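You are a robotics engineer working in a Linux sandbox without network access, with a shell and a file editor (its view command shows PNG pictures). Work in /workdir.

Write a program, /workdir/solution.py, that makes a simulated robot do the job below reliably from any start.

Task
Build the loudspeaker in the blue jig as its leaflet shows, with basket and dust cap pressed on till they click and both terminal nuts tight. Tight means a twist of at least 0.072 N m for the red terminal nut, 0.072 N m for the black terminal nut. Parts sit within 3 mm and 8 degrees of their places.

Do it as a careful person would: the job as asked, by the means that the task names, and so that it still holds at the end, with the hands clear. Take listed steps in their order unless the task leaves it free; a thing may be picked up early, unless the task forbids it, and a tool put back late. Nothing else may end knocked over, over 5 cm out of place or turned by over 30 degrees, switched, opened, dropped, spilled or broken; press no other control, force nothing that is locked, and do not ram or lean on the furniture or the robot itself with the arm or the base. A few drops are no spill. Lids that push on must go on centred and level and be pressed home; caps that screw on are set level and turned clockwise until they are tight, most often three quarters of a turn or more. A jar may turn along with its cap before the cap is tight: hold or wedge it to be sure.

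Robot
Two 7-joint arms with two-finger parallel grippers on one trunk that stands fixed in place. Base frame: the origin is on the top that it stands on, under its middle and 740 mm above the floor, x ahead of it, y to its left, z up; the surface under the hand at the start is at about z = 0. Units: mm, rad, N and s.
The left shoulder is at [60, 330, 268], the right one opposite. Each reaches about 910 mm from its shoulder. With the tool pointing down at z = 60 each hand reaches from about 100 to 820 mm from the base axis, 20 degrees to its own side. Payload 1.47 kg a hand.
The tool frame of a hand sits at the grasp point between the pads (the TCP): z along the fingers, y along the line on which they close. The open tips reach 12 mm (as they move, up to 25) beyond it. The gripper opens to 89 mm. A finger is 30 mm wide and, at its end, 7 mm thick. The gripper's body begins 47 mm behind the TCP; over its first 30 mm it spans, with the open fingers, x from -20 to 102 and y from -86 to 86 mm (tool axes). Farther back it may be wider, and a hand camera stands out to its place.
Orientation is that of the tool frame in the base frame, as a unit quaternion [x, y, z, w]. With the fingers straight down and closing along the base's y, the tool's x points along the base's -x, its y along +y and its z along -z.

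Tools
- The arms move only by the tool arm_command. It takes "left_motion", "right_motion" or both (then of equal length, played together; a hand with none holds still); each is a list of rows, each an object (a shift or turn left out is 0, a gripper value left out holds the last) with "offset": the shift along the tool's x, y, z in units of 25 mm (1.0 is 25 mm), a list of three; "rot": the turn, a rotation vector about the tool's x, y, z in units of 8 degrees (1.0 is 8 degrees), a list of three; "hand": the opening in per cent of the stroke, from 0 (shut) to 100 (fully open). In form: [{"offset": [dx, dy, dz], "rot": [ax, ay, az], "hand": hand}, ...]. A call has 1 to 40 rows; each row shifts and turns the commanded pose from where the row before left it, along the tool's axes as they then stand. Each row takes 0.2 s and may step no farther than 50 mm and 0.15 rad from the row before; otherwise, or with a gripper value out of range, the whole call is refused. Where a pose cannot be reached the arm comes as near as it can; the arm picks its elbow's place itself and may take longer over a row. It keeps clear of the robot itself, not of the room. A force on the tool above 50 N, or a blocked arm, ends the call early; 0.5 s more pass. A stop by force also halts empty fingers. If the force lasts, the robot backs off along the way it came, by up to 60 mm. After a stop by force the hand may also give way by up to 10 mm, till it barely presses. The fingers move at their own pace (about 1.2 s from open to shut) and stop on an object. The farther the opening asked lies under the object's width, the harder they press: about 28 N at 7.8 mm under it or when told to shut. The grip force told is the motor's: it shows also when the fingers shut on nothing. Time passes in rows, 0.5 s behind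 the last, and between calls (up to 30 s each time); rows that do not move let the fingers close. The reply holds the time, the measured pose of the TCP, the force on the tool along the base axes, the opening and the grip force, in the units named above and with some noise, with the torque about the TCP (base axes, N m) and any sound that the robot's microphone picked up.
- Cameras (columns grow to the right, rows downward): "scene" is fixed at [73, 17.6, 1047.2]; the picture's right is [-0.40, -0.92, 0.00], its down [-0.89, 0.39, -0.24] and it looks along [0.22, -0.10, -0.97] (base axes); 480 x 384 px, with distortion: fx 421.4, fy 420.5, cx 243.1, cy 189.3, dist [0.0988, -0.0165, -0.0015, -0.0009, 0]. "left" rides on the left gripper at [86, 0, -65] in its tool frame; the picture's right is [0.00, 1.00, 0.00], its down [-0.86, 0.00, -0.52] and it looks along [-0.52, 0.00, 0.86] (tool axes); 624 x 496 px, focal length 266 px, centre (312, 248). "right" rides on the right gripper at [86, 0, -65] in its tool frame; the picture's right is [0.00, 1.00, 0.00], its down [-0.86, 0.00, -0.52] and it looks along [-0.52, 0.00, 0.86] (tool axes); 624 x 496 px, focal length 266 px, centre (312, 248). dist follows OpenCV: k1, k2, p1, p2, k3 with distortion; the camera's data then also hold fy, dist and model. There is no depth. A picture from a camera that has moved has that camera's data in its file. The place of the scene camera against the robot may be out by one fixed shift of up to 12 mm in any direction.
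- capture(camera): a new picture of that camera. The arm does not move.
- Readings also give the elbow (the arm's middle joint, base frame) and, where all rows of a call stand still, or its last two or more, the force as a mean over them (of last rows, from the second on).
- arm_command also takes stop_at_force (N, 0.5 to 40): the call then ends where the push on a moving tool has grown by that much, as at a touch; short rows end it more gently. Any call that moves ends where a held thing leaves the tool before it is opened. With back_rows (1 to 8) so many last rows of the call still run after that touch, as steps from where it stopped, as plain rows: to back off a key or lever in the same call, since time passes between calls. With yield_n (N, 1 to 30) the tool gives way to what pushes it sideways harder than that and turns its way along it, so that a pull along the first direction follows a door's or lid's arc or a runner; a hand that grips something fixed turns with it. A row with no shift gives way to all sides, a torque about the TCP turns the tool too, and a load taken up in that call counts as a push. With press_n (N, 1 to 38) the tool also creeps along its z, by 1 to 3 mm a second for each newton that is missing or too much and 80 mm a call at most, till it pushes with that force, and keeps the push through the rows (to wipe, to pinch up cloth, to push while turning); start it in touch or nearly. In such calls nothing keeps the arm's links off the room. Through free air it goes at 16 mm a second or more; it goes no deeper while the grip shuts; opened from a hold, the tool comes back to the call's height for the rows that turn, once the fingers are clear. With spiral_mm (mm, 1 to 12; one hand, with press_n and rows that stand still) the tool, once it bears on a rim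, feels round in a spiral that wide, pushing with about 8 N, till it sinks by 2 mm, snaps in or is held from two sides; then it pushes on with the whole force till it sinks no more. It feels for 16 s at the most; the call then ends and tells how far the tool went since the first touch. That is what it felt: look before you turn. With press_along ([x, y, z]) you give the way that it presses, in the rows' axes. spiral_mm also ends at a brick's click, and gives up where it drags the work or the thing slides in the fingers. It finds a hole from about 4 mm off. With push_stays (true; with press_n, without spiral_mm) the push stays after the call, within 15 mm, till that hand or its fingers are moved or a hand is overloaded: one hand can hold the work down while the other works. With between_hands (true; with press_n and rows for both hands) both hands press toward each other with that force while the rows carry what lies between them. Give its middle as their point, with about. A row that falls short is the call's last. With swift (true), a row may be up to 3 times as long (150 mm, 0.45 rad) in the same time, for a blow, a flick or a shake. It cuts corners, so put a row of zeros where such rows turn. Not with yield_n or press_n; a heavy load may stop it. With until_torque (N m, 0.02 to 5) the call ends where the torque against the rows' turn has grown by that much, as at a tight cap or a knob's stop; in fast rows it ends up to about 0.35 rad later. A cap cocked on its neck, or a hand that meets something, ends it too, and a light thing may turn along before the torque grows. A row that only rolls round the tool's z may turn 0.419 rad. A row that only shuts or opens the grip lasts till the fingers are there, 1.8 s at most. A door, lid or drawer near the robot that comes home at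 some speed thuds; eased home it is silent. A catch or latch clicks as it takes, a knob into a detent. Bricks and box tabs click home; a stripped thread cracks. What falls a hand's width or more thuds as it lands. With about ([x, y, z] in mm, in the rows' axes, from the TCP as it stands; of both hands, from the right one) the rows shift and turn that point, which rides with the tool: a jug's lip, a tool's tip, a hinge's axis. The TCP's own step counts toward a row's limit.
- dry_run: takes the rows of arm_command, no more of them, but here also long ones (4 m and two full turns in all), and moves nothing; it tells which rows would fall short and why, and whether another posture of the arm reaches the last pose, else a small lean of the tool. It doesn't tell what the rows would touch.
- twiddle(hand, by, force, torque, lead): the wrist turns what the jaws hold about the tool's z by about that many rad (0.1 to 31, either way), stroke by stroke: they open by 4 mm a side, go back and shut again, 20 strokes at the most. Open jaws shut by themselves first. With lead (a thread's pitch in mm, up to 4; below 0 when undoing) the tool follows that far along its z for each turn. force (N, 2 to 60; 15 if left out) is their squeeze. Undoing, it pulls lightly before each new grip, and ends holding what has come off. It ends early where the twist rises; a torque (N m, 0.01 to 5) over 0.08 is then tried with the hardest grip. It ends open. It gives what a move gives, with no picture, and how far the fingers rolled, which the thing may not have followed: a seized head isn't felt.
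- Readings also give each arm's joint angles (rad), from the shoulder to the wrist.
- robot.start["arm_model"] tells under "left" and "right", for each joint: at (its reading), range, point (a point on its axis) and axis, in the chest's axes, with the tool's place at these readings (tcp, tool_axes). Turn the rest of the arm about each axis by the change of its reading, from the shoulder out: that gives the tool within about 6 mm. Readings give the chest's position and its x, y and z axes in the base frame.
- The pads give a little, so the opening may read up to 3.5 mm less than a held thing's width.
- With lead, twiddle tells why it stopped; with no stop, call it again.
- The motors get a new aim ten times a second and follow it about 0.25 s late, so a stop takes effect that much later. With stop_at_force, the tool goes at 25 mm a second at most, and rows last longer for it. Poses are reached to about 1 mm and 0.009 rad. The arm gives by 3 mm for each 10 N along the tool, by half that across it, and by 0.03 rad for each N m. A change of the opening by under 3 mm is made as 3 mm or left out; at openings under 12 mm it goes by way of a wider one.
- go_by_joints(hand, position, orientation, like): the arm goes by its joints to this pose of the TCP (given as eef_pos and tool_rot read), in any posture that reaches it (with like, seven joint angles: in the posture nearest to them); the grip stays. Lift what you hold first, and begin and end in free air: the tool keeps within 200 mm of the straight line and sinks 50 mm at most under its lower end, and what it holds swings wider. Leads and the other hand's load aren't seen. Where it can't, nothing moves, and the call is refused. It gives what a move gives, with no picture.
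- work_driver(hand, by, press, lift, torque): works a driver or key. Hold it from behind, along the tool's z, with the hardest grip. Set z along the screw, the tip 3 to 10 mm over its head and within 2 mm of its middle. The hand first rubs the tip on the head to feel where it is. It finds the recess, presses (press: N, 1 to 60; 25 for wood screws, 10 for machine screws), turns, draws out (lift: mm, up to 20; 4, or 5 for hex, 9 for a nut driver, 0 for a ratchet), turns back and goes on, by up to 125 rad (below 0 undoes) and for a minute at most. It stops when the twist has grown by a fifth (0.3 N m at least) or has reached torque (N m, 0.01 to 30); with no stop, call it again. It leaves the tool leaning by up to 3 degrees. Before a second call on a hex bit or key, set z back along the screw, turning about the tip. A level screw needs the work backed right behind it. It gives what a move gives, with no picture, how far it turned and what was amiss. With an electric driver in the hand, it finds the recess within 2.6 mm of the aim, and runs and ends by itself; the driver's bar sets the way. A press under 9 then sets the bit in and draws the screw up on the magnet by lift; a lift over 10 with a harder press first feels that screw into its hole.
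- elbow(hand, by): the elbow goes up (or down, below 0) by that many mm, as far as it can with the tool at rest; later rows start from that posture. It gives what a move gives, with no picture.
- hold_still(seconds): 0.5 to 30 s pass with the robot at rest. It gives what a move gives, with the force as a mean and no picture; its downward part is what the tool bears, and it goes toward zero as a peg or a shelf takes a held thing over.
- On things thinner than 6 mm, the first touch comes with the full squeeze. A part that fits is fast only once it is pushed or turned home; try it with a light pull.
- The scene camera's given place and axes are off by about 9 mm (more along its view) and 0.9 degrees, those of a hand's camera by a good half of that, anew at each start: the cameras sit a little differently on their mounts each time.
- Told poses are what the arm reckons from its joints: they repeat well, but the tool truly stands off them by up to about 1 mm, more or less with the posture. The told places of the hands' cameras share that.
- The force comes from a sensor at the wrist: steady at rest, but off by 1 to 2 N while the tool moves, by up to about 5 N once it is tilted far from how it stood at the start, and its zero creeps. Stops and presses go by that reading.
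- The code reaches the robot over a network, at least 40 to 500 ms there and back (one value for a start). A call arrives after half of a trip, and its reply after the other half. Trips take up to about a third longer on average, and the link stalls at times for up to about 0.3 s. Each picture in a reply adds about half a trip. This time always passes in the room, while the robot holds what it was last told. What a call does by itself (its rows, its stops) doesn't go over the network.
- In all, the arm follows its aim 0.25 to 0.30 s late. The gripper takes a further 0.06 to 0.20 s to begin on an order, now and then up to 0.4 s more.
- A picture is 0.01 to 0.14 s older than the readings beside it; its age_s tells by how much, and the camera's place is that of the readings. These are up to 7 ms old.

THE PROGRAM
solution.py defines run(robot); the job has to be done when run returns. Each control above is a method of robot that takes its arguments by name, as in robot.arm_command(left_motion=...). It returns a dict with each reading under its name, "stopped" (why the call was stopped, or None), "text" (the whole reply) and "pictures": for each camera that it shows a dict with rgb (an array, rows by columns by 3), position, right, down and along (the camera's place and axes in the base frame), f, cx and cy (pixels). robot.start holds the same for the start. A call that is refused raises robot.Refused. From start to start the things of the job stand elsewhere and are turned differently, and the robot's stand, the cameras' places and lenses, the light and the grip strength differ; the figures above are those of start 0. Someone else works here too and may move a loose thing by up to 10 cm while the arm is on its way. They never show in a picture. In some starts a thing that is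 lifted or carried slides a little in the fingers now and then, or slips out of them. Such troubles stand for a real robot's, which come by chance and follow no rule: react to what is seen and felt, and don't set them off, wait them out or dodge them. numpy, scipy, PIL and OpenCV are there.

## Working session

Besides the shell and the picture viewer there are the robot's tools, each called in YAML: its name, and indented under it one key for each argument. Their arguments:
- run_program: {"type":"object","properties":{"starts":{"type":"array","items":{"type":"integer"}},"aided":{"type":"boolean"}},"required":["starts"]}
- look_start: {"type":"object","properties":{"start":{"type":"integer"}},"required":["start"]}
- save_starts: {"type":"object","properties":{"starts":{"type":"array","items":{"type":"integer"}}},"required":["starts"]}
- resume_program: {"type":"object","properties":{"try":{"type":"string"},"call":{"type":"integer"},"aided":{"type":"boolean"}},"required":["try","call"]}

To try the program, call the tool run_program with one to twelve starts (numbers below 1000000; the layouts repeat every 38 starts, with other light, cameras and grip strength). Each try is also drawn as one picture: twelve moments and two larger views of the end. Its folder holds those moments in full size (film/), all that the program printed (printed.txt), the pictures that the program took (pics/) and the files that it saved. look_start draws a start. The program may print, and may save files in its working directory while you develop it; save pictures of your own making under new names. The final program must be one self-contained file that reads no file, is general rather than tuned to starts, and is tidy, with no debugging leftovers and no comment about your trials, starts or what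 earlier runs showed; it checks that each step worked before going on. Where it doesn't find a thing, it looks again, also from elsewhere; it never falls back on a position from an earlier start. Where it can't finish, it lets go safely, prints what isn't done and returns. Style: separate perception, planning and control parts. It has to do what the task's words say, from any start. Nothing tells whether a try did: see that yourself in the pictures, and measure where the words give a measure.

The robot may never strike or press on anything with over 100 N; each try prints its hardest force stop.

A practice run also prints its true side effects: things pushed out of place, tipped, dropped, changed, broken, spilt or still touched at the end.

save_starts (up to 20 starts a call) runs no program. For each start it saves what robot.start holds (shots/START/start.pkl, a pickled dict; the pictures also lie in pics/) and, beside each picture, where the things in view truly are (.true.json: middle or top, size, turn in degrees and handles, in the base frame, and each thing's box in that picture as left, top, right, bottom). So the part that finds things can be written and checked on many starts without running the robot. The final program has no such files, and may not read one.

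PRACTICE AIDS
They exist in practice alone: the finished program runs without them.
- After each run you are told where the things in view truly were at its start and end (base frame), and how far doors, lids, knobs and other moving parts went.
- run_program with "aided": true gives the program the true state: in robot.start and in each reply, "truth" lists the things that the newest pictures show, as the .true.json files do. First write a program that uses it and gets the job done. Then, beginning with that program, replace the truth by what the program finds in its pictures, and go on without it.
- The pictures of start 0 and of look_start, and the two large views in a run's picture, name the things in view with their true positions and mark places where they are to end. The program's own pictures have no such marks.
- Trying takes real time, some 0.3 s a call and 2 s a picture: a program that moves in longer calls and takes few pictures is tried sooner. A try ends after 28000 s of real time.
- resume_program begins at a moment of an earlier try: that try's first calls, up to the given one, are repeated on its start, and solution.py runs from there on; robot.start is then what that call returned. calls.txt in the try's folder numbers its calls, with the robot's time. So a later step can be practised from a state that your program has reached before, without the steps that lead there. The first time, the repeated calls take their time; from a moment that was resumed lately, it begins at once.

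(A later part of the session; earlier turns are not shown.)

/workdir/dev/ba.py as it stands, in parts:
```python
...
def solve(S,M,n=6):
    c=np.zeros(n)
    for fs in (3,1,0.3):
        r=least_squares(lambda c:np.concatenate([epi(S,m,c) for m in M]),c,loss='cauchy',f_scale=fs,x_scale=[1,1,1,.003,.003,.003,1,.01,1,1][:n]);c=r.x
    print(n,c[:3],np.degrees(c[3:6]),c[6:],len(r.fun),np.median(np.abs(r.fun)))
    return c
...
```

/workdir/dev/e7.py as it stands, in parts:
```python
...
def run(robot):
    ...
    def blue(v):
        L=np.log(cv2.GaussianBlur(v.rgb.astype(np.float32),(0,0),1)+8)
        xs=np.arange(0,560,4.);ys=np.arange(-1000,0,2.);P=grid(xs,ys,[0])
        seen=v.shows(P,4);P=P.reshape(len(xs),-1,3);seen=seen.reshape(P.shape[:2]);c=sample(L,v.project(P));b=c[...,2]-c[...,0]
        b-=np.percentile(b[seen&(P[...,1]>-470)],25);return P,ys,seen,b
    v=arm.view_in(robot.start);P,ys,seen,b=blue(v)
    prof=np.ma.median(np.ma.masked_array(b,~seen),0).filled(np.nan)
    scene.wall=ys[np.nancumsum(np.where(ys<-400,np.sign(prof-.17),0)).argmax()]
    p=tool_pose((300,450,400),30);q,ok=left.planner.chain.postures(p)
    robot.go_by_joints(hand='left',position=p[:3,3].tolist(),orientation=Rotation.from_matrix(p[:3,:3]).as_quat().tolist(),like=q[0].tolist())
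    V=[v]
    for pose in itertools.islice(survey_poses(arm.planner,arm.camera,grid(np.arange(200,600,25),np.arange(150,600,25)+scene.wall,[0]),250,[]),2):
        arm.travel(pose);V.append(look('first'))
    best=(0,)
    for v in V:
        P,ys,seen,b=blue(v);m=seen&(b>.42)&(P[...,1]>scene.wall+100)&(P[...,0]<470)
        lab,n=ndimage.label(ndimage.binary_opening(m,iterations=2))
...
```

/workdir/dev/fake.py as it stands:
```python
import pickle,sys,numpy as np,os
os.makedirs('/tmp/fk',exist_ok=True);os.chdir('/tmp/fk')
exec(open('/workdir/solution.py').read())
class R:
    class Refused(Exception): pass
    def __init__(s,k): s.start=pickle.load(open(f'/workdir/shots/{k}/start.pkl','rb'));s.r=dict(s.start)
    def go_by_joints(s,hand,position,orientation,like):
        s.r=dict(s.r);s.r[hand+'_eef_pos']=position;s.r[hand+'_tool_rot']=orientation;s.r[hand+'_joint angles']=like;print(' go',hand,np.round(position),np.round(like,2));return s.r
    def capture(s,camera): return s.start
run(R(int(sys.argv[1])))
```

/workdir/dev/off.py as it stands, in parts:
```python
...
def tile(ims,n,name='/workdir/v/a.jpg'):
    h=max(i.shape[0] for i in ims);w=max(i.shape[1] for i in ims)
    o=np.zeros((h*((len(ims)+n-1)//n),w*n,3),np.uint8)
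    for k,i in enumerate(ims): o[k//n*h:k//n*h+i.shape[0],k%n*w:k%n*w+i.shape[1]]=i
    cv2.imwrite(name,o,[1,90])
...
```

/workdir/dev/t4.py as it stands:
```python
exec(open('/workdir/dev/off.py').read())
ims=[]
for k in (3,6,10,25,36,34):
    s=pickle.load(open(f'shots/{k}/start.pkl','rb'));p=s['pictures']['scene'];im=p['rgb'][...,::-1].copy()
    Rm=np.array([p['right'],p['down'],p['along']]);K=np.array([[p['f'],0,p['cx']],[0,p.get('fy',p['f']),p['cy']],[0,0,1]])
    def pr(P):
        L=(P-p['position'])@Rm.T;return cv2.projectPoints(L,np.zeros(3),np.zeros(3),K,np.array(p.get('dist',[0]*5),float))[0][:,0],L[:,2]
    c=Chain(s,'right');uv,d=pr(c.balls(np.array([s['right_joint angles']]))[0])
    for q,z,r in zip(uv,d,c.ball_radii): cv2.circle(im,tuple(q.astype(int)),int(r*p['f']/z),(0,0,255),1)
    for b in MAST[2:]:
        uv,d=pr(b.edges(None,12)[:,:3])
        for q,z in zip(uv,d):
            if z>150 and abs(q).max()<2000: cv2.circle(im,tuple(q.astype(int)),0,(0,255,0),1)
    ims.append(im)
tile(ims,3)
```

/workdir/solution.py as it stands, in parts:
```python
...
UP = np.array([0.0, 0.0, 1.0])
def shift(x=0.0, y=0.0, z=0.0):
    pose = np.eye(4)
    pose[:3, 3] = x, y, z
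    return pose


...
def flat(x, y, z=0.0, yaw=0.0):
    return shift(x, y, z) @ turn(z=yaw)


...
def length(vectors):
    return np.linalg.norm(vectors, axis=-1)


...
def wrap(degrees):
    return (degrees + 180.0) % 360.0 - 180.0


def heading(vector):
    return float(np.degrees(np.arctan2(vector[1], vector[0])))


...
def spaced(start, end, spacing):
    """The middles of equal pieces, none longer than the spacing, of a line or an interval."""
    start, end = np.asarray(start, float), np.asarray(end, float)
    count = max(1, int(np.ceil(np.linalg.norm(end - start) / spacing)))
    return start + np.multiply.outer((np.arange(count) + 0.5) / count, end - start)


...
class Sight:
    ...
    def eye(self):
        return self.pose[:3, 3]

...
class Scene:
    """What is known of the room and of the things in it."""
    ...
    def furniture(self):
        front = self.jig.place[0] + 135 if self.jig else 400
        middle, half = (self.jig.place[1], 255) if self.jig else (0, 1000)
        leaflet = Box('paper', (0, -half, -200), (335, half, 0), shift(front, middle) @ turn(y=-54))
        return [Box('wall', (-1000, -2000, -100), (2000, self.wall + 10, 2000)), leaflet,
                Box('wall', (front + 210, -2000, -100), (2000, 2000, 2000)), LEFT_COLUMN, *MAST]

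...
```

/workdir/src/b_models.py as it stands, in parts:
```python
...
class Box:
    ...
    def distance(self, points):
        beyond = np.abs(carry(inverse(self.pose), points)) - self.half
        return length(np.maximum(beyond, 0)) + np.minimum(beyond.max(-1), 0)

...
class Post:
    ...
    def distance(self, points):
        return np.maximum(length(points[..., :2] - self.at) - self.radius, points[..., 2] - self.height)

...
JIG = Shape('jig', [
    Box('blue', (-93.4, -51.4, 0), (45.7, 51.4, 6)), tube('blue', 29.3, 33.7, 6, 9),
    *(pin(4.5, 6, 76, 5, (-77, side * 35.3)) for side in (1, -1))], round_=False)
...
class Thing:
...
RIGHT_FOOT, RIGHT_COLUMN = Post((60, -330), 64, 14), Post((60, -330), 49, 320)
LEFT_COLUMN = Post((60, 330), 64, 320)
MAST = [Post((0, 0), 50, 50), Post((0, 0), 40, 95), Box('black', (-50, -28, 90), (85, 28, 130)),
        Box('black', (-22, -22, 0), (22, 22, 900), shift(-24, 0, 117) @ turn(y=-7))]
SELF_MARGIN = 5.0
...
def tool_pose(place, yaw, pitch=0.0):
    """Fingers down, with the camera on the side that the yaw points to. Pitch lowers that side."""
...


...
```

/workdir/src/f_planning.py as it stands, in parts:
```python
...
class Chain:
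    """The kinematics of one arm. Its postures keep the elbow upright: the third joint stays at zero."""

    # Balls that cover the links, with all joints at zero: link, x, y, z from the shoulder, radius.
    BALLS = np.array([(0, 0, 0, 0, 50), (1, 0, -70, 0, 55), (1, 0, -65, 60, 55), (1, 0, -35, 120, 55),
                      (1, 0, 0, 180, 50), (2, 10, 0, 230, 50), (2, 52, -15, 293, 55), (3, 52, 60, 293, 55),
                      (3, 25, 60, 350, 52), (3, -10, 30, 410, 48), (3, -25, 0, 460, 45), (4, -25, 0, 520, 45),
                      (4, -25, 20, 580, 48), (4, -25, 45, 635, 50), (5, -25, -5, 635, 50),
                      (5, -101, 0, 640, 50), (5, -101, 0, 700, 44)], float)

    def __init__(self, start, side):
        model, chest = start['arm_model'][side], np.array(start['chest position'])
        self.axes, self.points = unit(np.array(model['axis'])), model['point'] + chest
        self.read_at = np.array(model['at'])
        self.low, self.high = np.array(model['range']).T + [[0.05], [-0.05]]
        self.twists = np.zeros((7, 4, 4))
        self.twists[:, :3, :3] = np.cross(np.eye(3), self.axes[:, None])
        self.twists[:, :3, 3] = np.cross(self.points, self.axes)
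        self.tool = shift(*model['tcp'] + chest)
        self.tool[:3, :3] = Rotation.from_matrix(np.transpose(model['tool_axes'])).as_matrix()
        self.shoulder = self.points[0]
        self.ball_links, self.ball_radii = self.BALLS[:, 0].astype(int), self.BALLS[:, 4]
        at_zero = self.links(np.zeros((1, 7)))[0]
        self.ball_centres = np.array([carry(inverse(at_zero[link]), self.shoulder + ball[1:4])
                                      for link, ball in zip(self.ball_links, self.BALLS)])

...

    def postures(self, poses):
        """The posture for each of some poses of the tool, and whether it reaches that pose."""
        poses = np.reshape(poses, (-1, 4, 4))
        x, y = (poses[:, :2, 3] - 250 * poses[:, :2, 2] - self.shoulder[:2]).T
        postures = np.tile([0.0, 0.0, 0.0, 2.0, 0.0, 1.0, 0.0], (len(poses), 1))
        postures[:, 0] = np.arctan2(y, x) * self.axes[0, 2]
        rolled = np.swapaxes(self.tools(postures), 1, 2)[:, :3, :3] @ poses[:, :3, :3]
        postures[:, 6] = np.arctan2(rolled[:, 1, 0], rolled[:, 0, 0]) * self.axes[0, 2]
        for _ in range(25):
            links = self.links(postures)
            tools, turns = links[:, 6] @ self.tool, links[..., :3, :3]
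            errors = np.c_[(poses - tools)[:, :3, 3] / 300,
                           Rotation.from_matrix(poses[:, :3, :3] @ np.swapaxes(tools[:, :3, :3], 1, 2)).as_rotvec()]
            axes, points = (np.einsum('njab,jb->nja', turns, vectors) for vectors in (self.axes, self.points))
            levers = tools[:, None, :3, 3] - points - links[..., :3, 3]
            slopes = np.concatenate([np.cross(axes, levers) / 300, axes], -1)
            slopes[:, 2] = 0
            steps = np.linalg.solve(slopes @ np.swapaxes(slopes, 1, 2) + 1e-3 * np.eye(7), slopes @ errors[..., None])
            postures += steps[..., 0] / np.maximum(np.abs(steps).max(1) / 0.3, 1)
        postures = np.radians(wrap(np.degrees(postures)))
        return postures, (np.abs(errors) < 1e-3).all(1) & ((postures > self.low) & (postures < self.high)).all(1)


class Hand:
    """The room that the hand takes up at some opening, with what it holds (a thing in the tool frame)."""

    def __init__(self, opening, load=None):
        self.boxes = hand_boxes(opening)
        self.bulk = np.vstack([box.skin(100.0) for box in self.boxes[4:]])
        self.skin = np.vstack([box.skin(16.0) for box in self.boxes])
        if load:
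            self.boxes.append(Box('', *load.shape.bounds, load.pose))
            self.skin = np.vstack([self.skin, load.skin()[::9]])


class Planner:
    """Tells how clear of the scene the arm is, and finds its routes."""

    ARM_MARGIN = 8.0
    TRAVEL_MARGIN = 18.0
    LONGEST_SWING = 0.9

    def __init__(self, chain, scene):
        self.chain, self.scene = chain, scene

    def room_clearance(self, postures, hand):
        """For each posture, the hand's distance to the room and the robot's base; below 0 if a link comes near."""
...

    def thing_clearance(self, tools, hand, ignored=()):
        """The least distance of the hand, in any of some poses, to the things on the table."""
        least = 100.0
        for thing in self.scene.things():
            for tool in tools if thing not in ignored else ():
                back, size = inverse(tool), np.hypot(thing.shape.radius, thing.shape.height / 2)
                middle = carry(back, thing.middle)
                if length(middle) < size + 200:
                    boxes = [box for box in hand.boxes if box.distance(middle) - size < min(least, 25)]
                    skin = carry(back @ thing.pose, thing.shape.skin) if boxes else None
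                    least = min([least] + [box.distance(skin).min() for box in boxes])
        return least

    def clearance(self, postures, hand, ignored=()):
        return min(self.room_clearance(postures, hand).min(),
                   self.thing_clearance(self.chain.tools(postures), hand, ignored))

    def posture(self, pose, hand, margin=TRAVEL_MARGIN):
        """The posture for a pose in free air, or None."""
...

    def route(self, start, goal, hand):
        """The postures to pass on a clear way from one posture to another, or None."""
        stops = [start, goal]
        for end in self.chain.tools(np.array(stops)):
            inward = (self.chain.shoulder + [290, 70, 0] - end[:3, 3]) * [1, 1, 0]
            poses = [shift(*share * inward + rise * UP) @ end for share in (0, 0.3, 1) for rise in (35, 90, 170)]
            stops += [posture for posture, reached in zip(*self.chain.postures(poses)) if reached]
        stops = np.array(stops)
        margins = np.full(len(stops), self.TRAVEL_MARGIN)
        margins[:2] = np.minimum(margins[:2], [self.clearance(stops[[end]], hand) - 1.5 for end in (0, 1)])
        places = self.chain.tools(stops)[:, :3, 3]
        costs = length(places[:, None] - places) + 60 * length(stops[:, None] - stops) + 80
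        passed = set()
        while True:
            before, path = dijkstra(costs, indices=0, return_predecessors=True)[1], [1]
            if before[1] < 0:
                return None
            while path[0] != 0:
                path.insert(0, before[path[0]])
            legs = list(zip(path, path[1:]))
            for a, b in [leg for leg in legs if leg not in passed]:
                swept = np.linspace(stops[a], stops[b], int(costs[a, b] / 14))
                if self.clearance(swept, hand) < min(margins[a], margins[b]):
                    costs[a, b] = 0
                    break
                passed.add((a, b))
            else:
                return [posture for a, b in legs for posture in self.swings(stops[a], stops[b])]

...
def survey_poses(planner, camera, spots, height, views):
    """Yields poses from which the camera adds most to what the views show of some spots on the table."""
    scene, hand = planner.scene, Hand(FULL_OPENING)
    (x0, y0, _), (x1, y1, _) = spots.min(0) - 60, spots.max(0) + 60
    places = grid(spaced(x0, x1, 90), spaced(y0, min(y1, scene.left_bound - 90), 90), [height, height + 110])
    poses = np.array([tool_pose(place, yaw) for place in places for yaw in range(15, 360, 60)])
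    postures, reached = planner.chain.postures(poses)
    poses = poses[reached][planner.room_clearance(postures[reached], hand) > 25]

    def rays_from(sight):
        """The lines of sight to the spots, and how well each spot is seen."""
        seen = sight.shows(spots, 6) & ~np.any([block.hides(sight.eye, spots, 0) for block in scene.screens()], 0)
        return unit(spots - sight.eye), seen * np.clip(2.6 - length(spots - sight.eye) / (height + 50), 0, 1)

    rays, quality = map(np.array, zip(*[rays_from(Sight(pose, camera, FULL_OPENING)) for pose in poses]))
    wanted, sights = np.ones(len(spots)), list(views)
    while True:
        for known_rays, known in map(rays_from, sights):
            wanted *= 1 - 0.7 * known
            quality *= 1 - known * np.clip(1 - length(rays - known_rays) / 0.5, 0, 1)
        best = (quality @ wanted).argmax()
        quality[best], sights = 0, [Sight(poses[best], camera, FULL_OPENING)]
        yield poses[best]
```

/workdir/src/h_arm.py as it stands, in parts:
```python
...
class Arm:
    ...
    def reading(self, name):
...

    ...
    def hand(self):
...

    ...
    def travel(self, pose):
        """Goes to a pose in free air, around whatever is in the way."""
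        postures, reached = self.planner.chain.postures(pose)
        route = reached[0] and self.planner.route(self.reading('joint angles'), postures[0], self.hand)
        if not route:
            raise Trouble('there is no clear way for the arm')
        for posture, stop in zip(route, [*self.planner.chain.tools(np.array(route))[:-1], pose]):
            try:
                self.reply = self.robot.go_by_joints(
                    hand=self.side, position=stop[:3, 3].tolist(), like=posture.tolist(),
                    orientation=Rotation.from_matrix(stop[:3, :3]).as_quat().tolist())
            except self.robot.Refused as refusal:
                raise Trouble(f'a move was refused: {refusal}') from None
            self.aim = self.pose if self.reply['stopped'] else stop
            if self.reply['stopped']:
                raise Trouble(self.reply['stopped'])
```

View /workdir/v/a.jpg

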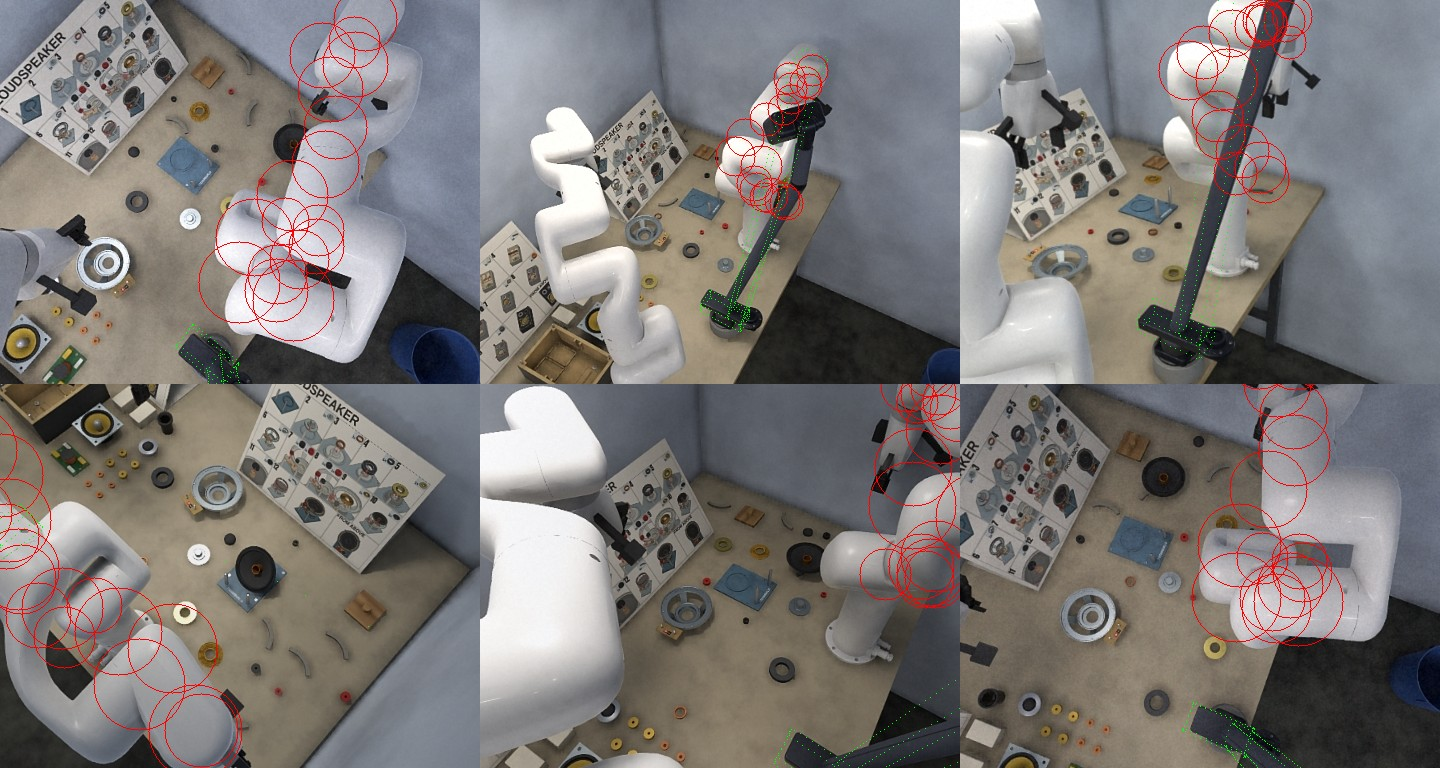

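```bash
cd /workdir && python - <<'E'
p='/workdir/src/f_planning.py';s=open(p).read()
a=s.index('    BALLS = ');b=s.index('    def __init__(self, start')
s=s[:a]+'''    BALLS = np.array([(0, 0, 0, 0, 55), (1, 0, 75, 0, 58), (1, 0, 80, 55, 52), (1, 0, 65, 115, 52),
                      (1, 0, 5, 160, 55), (2, 10, 0, 230, 52), (2, 52, 15, 293, 60), (3, 52, -65, 293, 60),
                      (3, 25, -85, 345, 48), (3, -5, -75, 400, 50), (3, -25, -10, 440, 55), (4, -25, 0, 510, 48),
                      (4, -25, -50, 570, 48), (4, -25, -50, 635, 52), (5, -25, 0, 635, 52),
                      (5, -101, 0, 640, 54), (5, -101, 0, 700, 44)], float)

'''+s[b:]
open(p,'w').write(s)
E
sed -i 's/(3,6,10,25,36,34)/(3,6,10,25,32,34,9,35,15)/' dev/t4.py; python dev/t4.py
```

```text
(no output)
```

View /workdir/v/a.jpg

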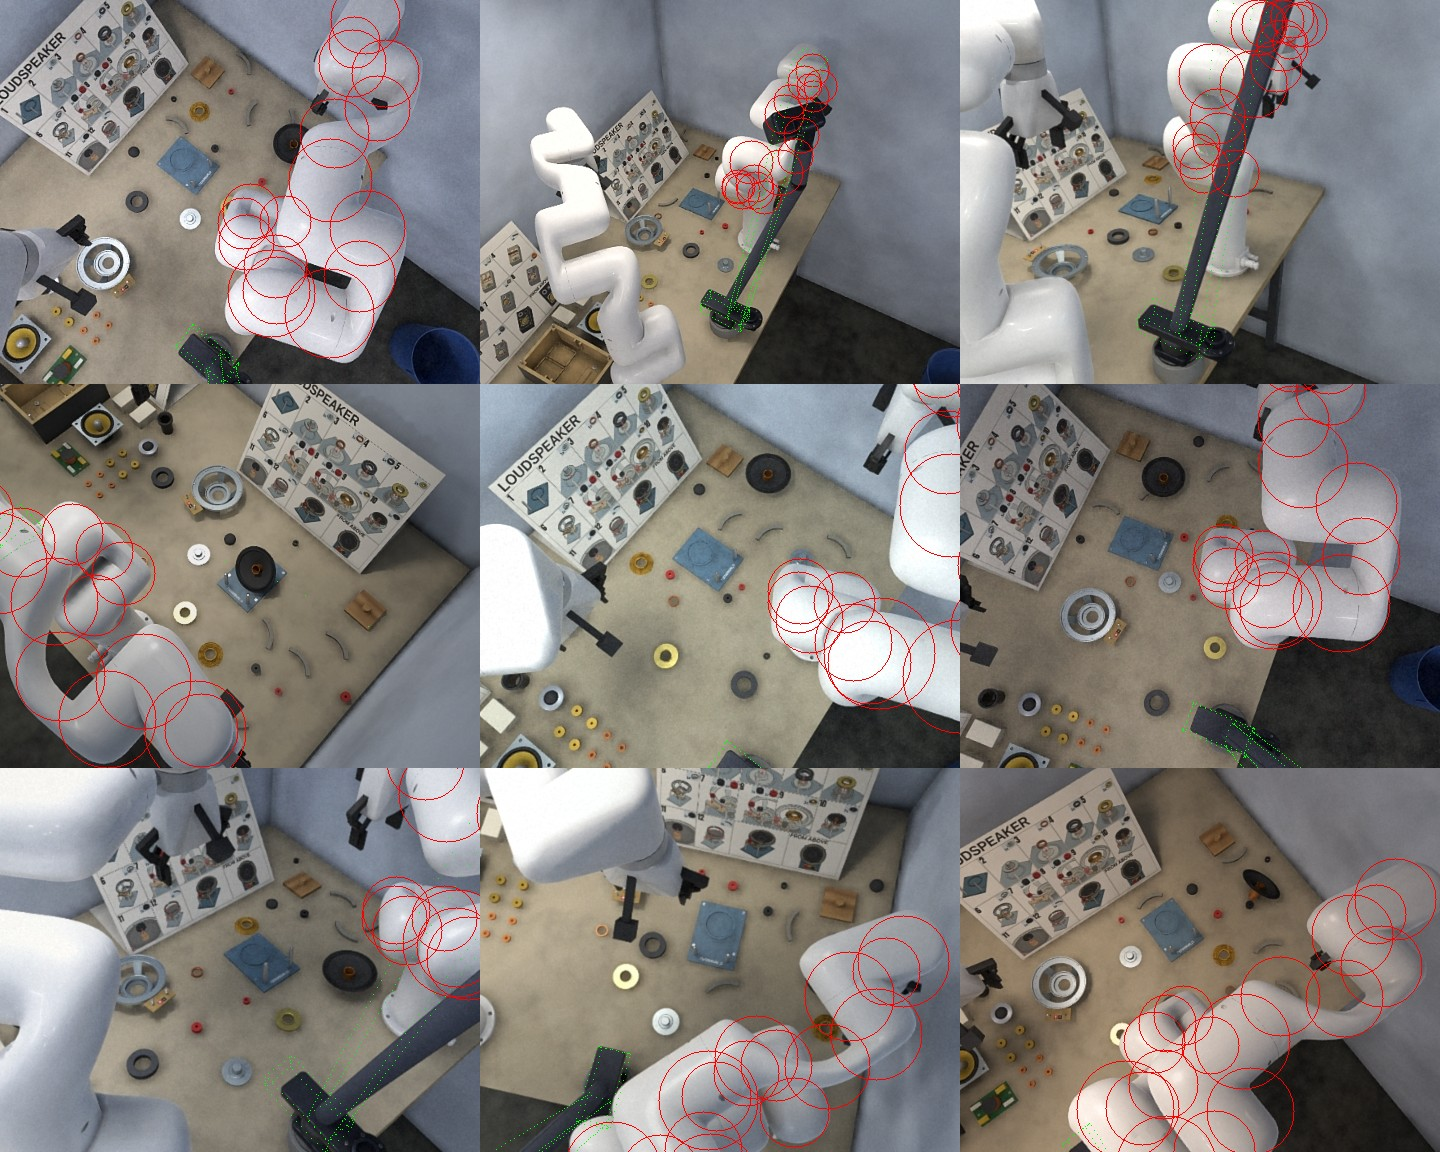

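```bash
cd /workdir && python - <<'E'
p='/workdir/src/f_planning.py';s=open(p).read()
s=s.replace('"""The kinematics of one arm. Its postures keep the elbow upright: the third joint stays at zero."""','"""The kinematics of one arm. A posture is a row of seven joint angles."""')
s=s.replace('(3, 52, -65, 293, 60)','(3, 52, -68, 293, 62)').replace('Balls that cover the links,',"Balls that cover the right arm,")
a=s.index('    def postures(self, poses):');b=s.index('class Hand:')
s=s[:a]+'''    def postures(self, poses, swivel=0.0):
        """The posture for each pose of the tool, with the elbow leaning left by an angle; and which are reached."""
        x, y = (poses[:, :2, 3] - 250 * poses[:, :2, 2] - self.shoulder[:2]).T
        postures = np.tile([0.0, 0.0, 0.0, 2.0, 0.0, 1.0, 0.0], (len(poses), 1))
        postures[:, 0] = np.arctan2(y, x) * self.axes[0, 2]
        rolled = np.swapaxes(self.tools(postures), 1, 2)[:, :3, :3] @ poses[:, :3, :3]
        postures[:, 6] = np.arctan2(rolled[:, 1, 0], rolled[:, 0, 0]) * self.axes[0, 2]
        for lean in np.radians([0] * 8 + [swivel] * 18):
            links = self.links(postures)
            tools, turns = links[:, 6] @ self.tool, links[..., :3, :3]
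            axes, points = (np.einsum('njab,jb->nja', turns, vectors) for vectors in (self.axes, self.points))
            errors = np.c_[(poses - tools)[:, :3, 3] / 300,
                           Rotation.from_matrix(poses[:, :3, :3] @ np.swapaxes(tools[:, :3, :3], 1, 2)).as_rotvec(),
                           -np.sin(lean) - axes[:, 3, 2]]
            levers = tools[:, None, :3, 3] - points - links[..., :3, 3]
            leaning = np.cross(axes, axes[:, 3:4])[..., 2:] * (np.arange(7) < 3)[:, None]
            slopes = np.concatenate([np.cross(axes, levers) / 300, axes, leaning], -1)
            steps = np.linalg.solve(slopes @ np.swapaxes(slopes, 1, 2) + 1e-3 * np.eye(7), slopes @ errors[..., None])
            postures += steps[..., 0] / np.maximum(np.abs(steps).max(1) / 0.3, 1)
        postures = np.radians(wrap(np.degrees(postures)))
        return postures, (np.abs(errors) < 3e-3).all(1) & ((postures > self.low) & (postures < self.high)).all(1)


'''+s[b:]
a=s.index('    ARM_MARGIN');b=s.index('    def thing_clearance')
s=s[:a]+'''    SWIVELS = (0, 15, 30, 45, 60, -20)
    LINK_MARGIN = 10.0
    TRAVEL_MARGIN = 18.0
    LONGEST_SWING = 0.9

    def __init__(self, chain, scene):
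        self.chain, self.scene = chain, scene

    def link_clearance(self, postures):
        """For each posture, by how much the arm's links keep their distance from the room and from each other."""
        balls, radii, links = self.chain.balls(postures), self.chain.ball_radii, self.chain.ball_links
        outer = [(block.distance(balls) - radii).min(1) - self.LINK_MARGIN for block in self.scene.furniture()]
        wrist, upper = links >= 4, links <= 1
        inner = length(balls[:, wrist, None] - balls[:, None, upper]) - 0.9 * np.add.outer(radii[wrist], radii[upper])
        touching = (inner < 0).any((1, 2)) | (RIGHT_COLUMN.distance(balls[:, wrist]) < radii[wrist]).any(1)
        return np.where(touching, -1.0, np.min(outer, 0))

    def postures(self, paths):
        """For each short path of tool poses: its postures, with the elbow as upright as is safe; and if there are any."""
        paths = np.asarray(paths)
        chosen, gaps = np.zeros(paths.shape[:2] + (7,)), np.zeros(len(paths))
        for swivel in self.SWIVELS:
            open_ = np.flatnonzero(gaps < 20)
            if len(open_):
                postures, reached = self.chain.postures(paths[open_].reshape(-1, 4, 4), swivel)
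                gap = (self.link_clearance(postures) * reached).reshape(len(open_), -1).min(1)
                better = gap > gaps[open_]
                chosen[open_[better]], gaps[open_[better]] = postures.reshape(len(open_), -1, 7)[better], gap[better]
        return chosen, gaps > 0

    def room_clearance(self, postures, hand):
        """For each posture, the hand's distance to the room and to the robot itself."""
        tools, upper = self.chain.tools(postures), self.chain.ball_links == 1
        skin, bulk = (points @ np.swapaxes(tools[:, :3, :3], 1, 2) + tools[:, None, :3, 3]
                      for points in (hand.skin, hand.bulk))
        gaps = [bulk[..., 2], RIGHT_FOOT.distance(skin), RIGHT_COLUMN.distance(skin) - SELF_MARGIN,
                (length(bulk[:, :, None] - self.chain.balls(postures)[:, None, upper]) - 50).min(2),
                *(block.distance(skin) for block in self.scene.furniture())]
        return np.min([gap.min(1) for gap in gaps], 0)

'''+s[b:]
a=s.index('    def clearance(');b=s.index('    def route(')
s=s[:a]+'''    def clearance(self, postures, hand, ignored=()):
        return min(self.room_clearance(postures, hand).min(),
                   self.thing_clearance(self.chain.tools(postures), hand, ignored))

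'''+s[b:]
s=s.replace('''            poses = [shift(*share * inward + rise * UP) @ end for share in (0, 0.3, 1) for rise in (35, 90, 170)]
            stops += [posture for posture, reached in zip(*self.chain.postures(poses)) if reached]
''','''            postures, found = self.postures([[shift(*share * inward + rise * UP) @ end]
                                             for share in (0, 0.3, 1) for rise in (35, 90, 170)])
            stops += list(postures[found, 0])
''')
s=s.replace('''        places = self.chain.tools(stops)''','''        slack = min(self.link_clearance(stops[:1])[0] - 3, -2)
        places = self.chain.tools(stops)''').replace('''                if self.clearance(swept, hand) < min(margins[a], margins[b]):''','''                if self.link_clearance(swept).min() < slack or self.clearance(swept, hand) < margins[[a, b]].min():''')
s=s.replace('''    postures, reached = planner.chain.postures(poses)
    poses = poses[reached][planner.room_clearance(postures[reached], hand) > 25]
''','''    postures, found = planner.postures(poses[:, None])
    poses = poses[found][planner.room_clearance(postures[found, 0], hand) > 25]
''').replace('spaced(x0, x1, 90)','spaced(max(x0, 40), x1, 90)')
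open(p,'w').write(s)
p='/workdir/src/h_arm.py';s=open(p).read()
s=s.replace('''        postures, reached = self.planner.chain.postures(pose)
        route = reached[0] and self.planner.route(self.reading('joint angles'), postures[0], self.hand)''','''        postures, found = self.planner.postures([[pose]])
        route = found[0] and self.planner.route(self.reading('joint angles'), postures[0, 0], self.hand)''')
open(p,'w').write(s)
p='/workdir/src/b_models.py';s=open(p).read()
s=s.replace("(-50, -28, 90), (85, 28, 130)","(-90, -28, 90), (85, 28, 130)").replace("(-22, -22, 0), (22, 22, 900)","(-32, -22, 0), (22, 22, 900)")
open(p,'w').write(s)
p='/workdir/dev/e7.py';s=open(p).read()
s=s.replace('chain.postures(p)','chain.postures(p[None])')
open(p,'w').write(s)
E
cat src/*.py dev/e7.py > solution.py; time python dev/fake.py 0 | head -24
cat > dev/t5.py <<'E'
exec(open('/workdir/dev/off.py').read())
s=pickle.load(open(f'shots/0/start.pkl','rb'));sc=Scene();sc.wall=-505;sc.jig=Thing(JIG,flat(385,-135));pl=Planner(Chain(s,'right'),sc)
ys=np.arange(0,-480,-20)
for x in range(420,-20,-20):
    P=np.array([[tool_pose((x,y,z),heading([x-60,y+330])) for z in (90,24)] for y in ys]);q,ok=pl.postures(P)
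    a4=np.einsum('nab,b->na',pl.chain.links(q[:,0])[:,3,:3,:3],pl.chain.axes[3])
    print('%4d'%x,' '.join('%3d'%round(np.degrees(np.arcsin(-a[2]))) if o else '  .' for a,o in zip(a4,ok)))
print('    ',' '.join('%3d'%(y/10) for y in ys))
E
python dev/t5.py
```

```text
 go left [300. 450. 400.] [-0.46 -0.66 -0.    2.12 -0.    1.68  0.06]
 go right [ 383. -210.  268.] [-0.35 -0.55  0.58  2.35  0.31  1.28 -0.06]
 go right [264. -54. 250.] [ 0.3  -0.53  0.54  2.4   0.28  1.22 -2.72]
 go right [ 346. -209.  250.] [-0.15 -0.64  0.45  2.49  0.28  1.26 -0.13]
wall -494.0 jig [ 378. -131.    0.] 0.74
 go right [ 358. -131.  110.] [ 0.59 -0.18 -0.    2.61  0.    0.71  2.12]
 go right [ 358. -131.  140.] [-0.24 -0.36  0.82  2.56  0.35  0.86  0.63]
 go right [ 358. -131.  110.] [ 0.59 -0.18 -0.    2.61  0.    0.71 -0.32]
 go right [ 358. -131.  140.] [-0.24 -0.36  0.82  2.56  0.35  0.86 -1.81]
 go right [ 358. -131.  110.] [ 0.59 -0.18 -0.    2.61  0.    0.71 -2.59]
 go right [263.   0. 190.] [ 1.02 -0.23 -0.    2.4   0.    0.97  1.8 ]
 go right [263.  83. 190.] [ 1.11  0.01  0.    2.14  0.    0.99 -1.24]
 go right [ 337. -134.  243.] [ 0.4  -0.47  0.16  2.44  0.13  1.16 -0.32]
 go right [ 289. -308.  225.] [-0.32 -0.95  0.32  2.74  0.27  1.33  0.6 ]
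 go right [ 263. -328.  190.] [-0.34 -1.06  0.3   2.89  0.27  1.31  0.52]
 go right [ 375. -124.  318.] [ 0.35 -0.36  0.15  2.14  0.14  1.36  0.13]
 go right [353. 165. 300.] [ 1.04  0.34  0.    1.39  0.    1.41 -0.27]
 go right [182.  37. 451.] [ 0.5  -0.42  0.43  1.81  0.41  1.62  0.05]
 go right [ 85.   0. 300.] [-0.04 -1.19  0.87  2.22  0.82  1.83  0.38]
 go right [171.  40. 467.] [ 0.24 -0.51  0.58  1.77  0.55  1.69  0.78]
 go right [388. 100. 425.] [0.53 0.18 0.29 1.33 0.27 1.54 1.19]
 go right [532. 165. 190.] [0.81 0.86 0.   0.88 0.   1.4  1.59]
 go right [384.  45. 405.] [0.47 0.04 0.26 1.52 0.27 1.54 0.98]
 go right [192. -49. 374.] [ 0.12 -0.78  0.52  2.16  0.55  1.69  0.37]
 420   0   0   0   0   0   0   0   0   0   0   0   0   0   0   0   0   0  15  15  15  15  30   .   .
 400   0   0   0   0   0   0   0   0   0   0   0   0   0   0   0   0   0  15  15  15  15  15   .   .
 380   0   0   0   0   0   0   0   0   0   0   0   0   0   0   0   0   0  15  15  15  15  15   .   .
 360   0   0   0   0   0   0   0   0   0   0   0   0  15  15  15   0   0  15  15  15  15  15   .   .
 340   0   0   0   0   0   0   0   0   0   0  15  15  15  15  15  15   0   0  15  15  15  15   .   .
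 320   0   0   0   0   0   0   0   0  15  15  15  15  15  15  15  15   0   0  15  15  15  15   .   .
 300   0   0   0   0   0   0   0  15  15  15  15  15  15  15  15  15  15   0   0  15  15  15   .   .
 280   0   0   0   0   0   0  15  15  15  15  15  15  15  15  15  15  15  15  15   0  15  15   .   .
 260   0   0   0   0   0  15  15  15  15  15  15  15  15   .   .   .   .   .   .   .   .  15   .   .
 240   0   0   0   0   0  15  15  15  15  15  15   .   .   .   .   .   .   .   .   .   .   .   .   .
 220   0   0   0   0  15  15  15  15   .   .   .   .   .   .   .   .   .   .   .   .   .   .   .   .
 200   0   0   0   0  15  15  15   .   .   .   .   .   .   .   .   .   .   .   .   .   .   .   .   .
 180   0   0   0  15  15  15   .   .   .   .   .   .   .   .   .   .   .   .   .   .   .   .   .   .
 160   0   0   0  15  15   .   .   .   .   .   .   .   .   .   .   .   .   .   .   .   .   .   .   .
 140   0   0   0  15  15   .   .   .   .   .   .   .   .   .   .   .   .   .   .   .   .   .   .   .
 120   0   0   0  15  15   .   .   .   .   .   .   .   .   .   .   .   .   .   .   .   .   .   .   .
 100   0   0   0  30   .   .   .   .   .   .   .   .   .   .   .   .   .   .   .   .   .   .   .   .
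  80   0   0   0  30   .   .   .   .   .   .   .   .   .   .   .   .   .   .   .   .   .   .   .   .
  60   0  15  30  30   .   .   .   .   .   .   .   .   .   .   .   .   .   .   .   .   .   .   .   .
  40   .   .   .  15   .   .   .   .   .   .   .   .   .   .   .   .   .   .   .   .   .   .   .   .
  20   .   .   .   . -20   .   .   .   .   .   .   .   .   .   .   .   .   .   .   .   .   .   .   .
   0   .   .   .   .   .   .   .   .   .   .   .   .   .   .   .   .   .   .   .   .   .   .   .   .
       0  -2  -4  -6  -8 -10 -12 -14 -16 -18 -20 -22 -24 -26 -28 -30 -32 -34 -36 -38 -40 -42 -44 -46
real	0m5.501s
user	0m6.130s
sys	0m0.169s
```

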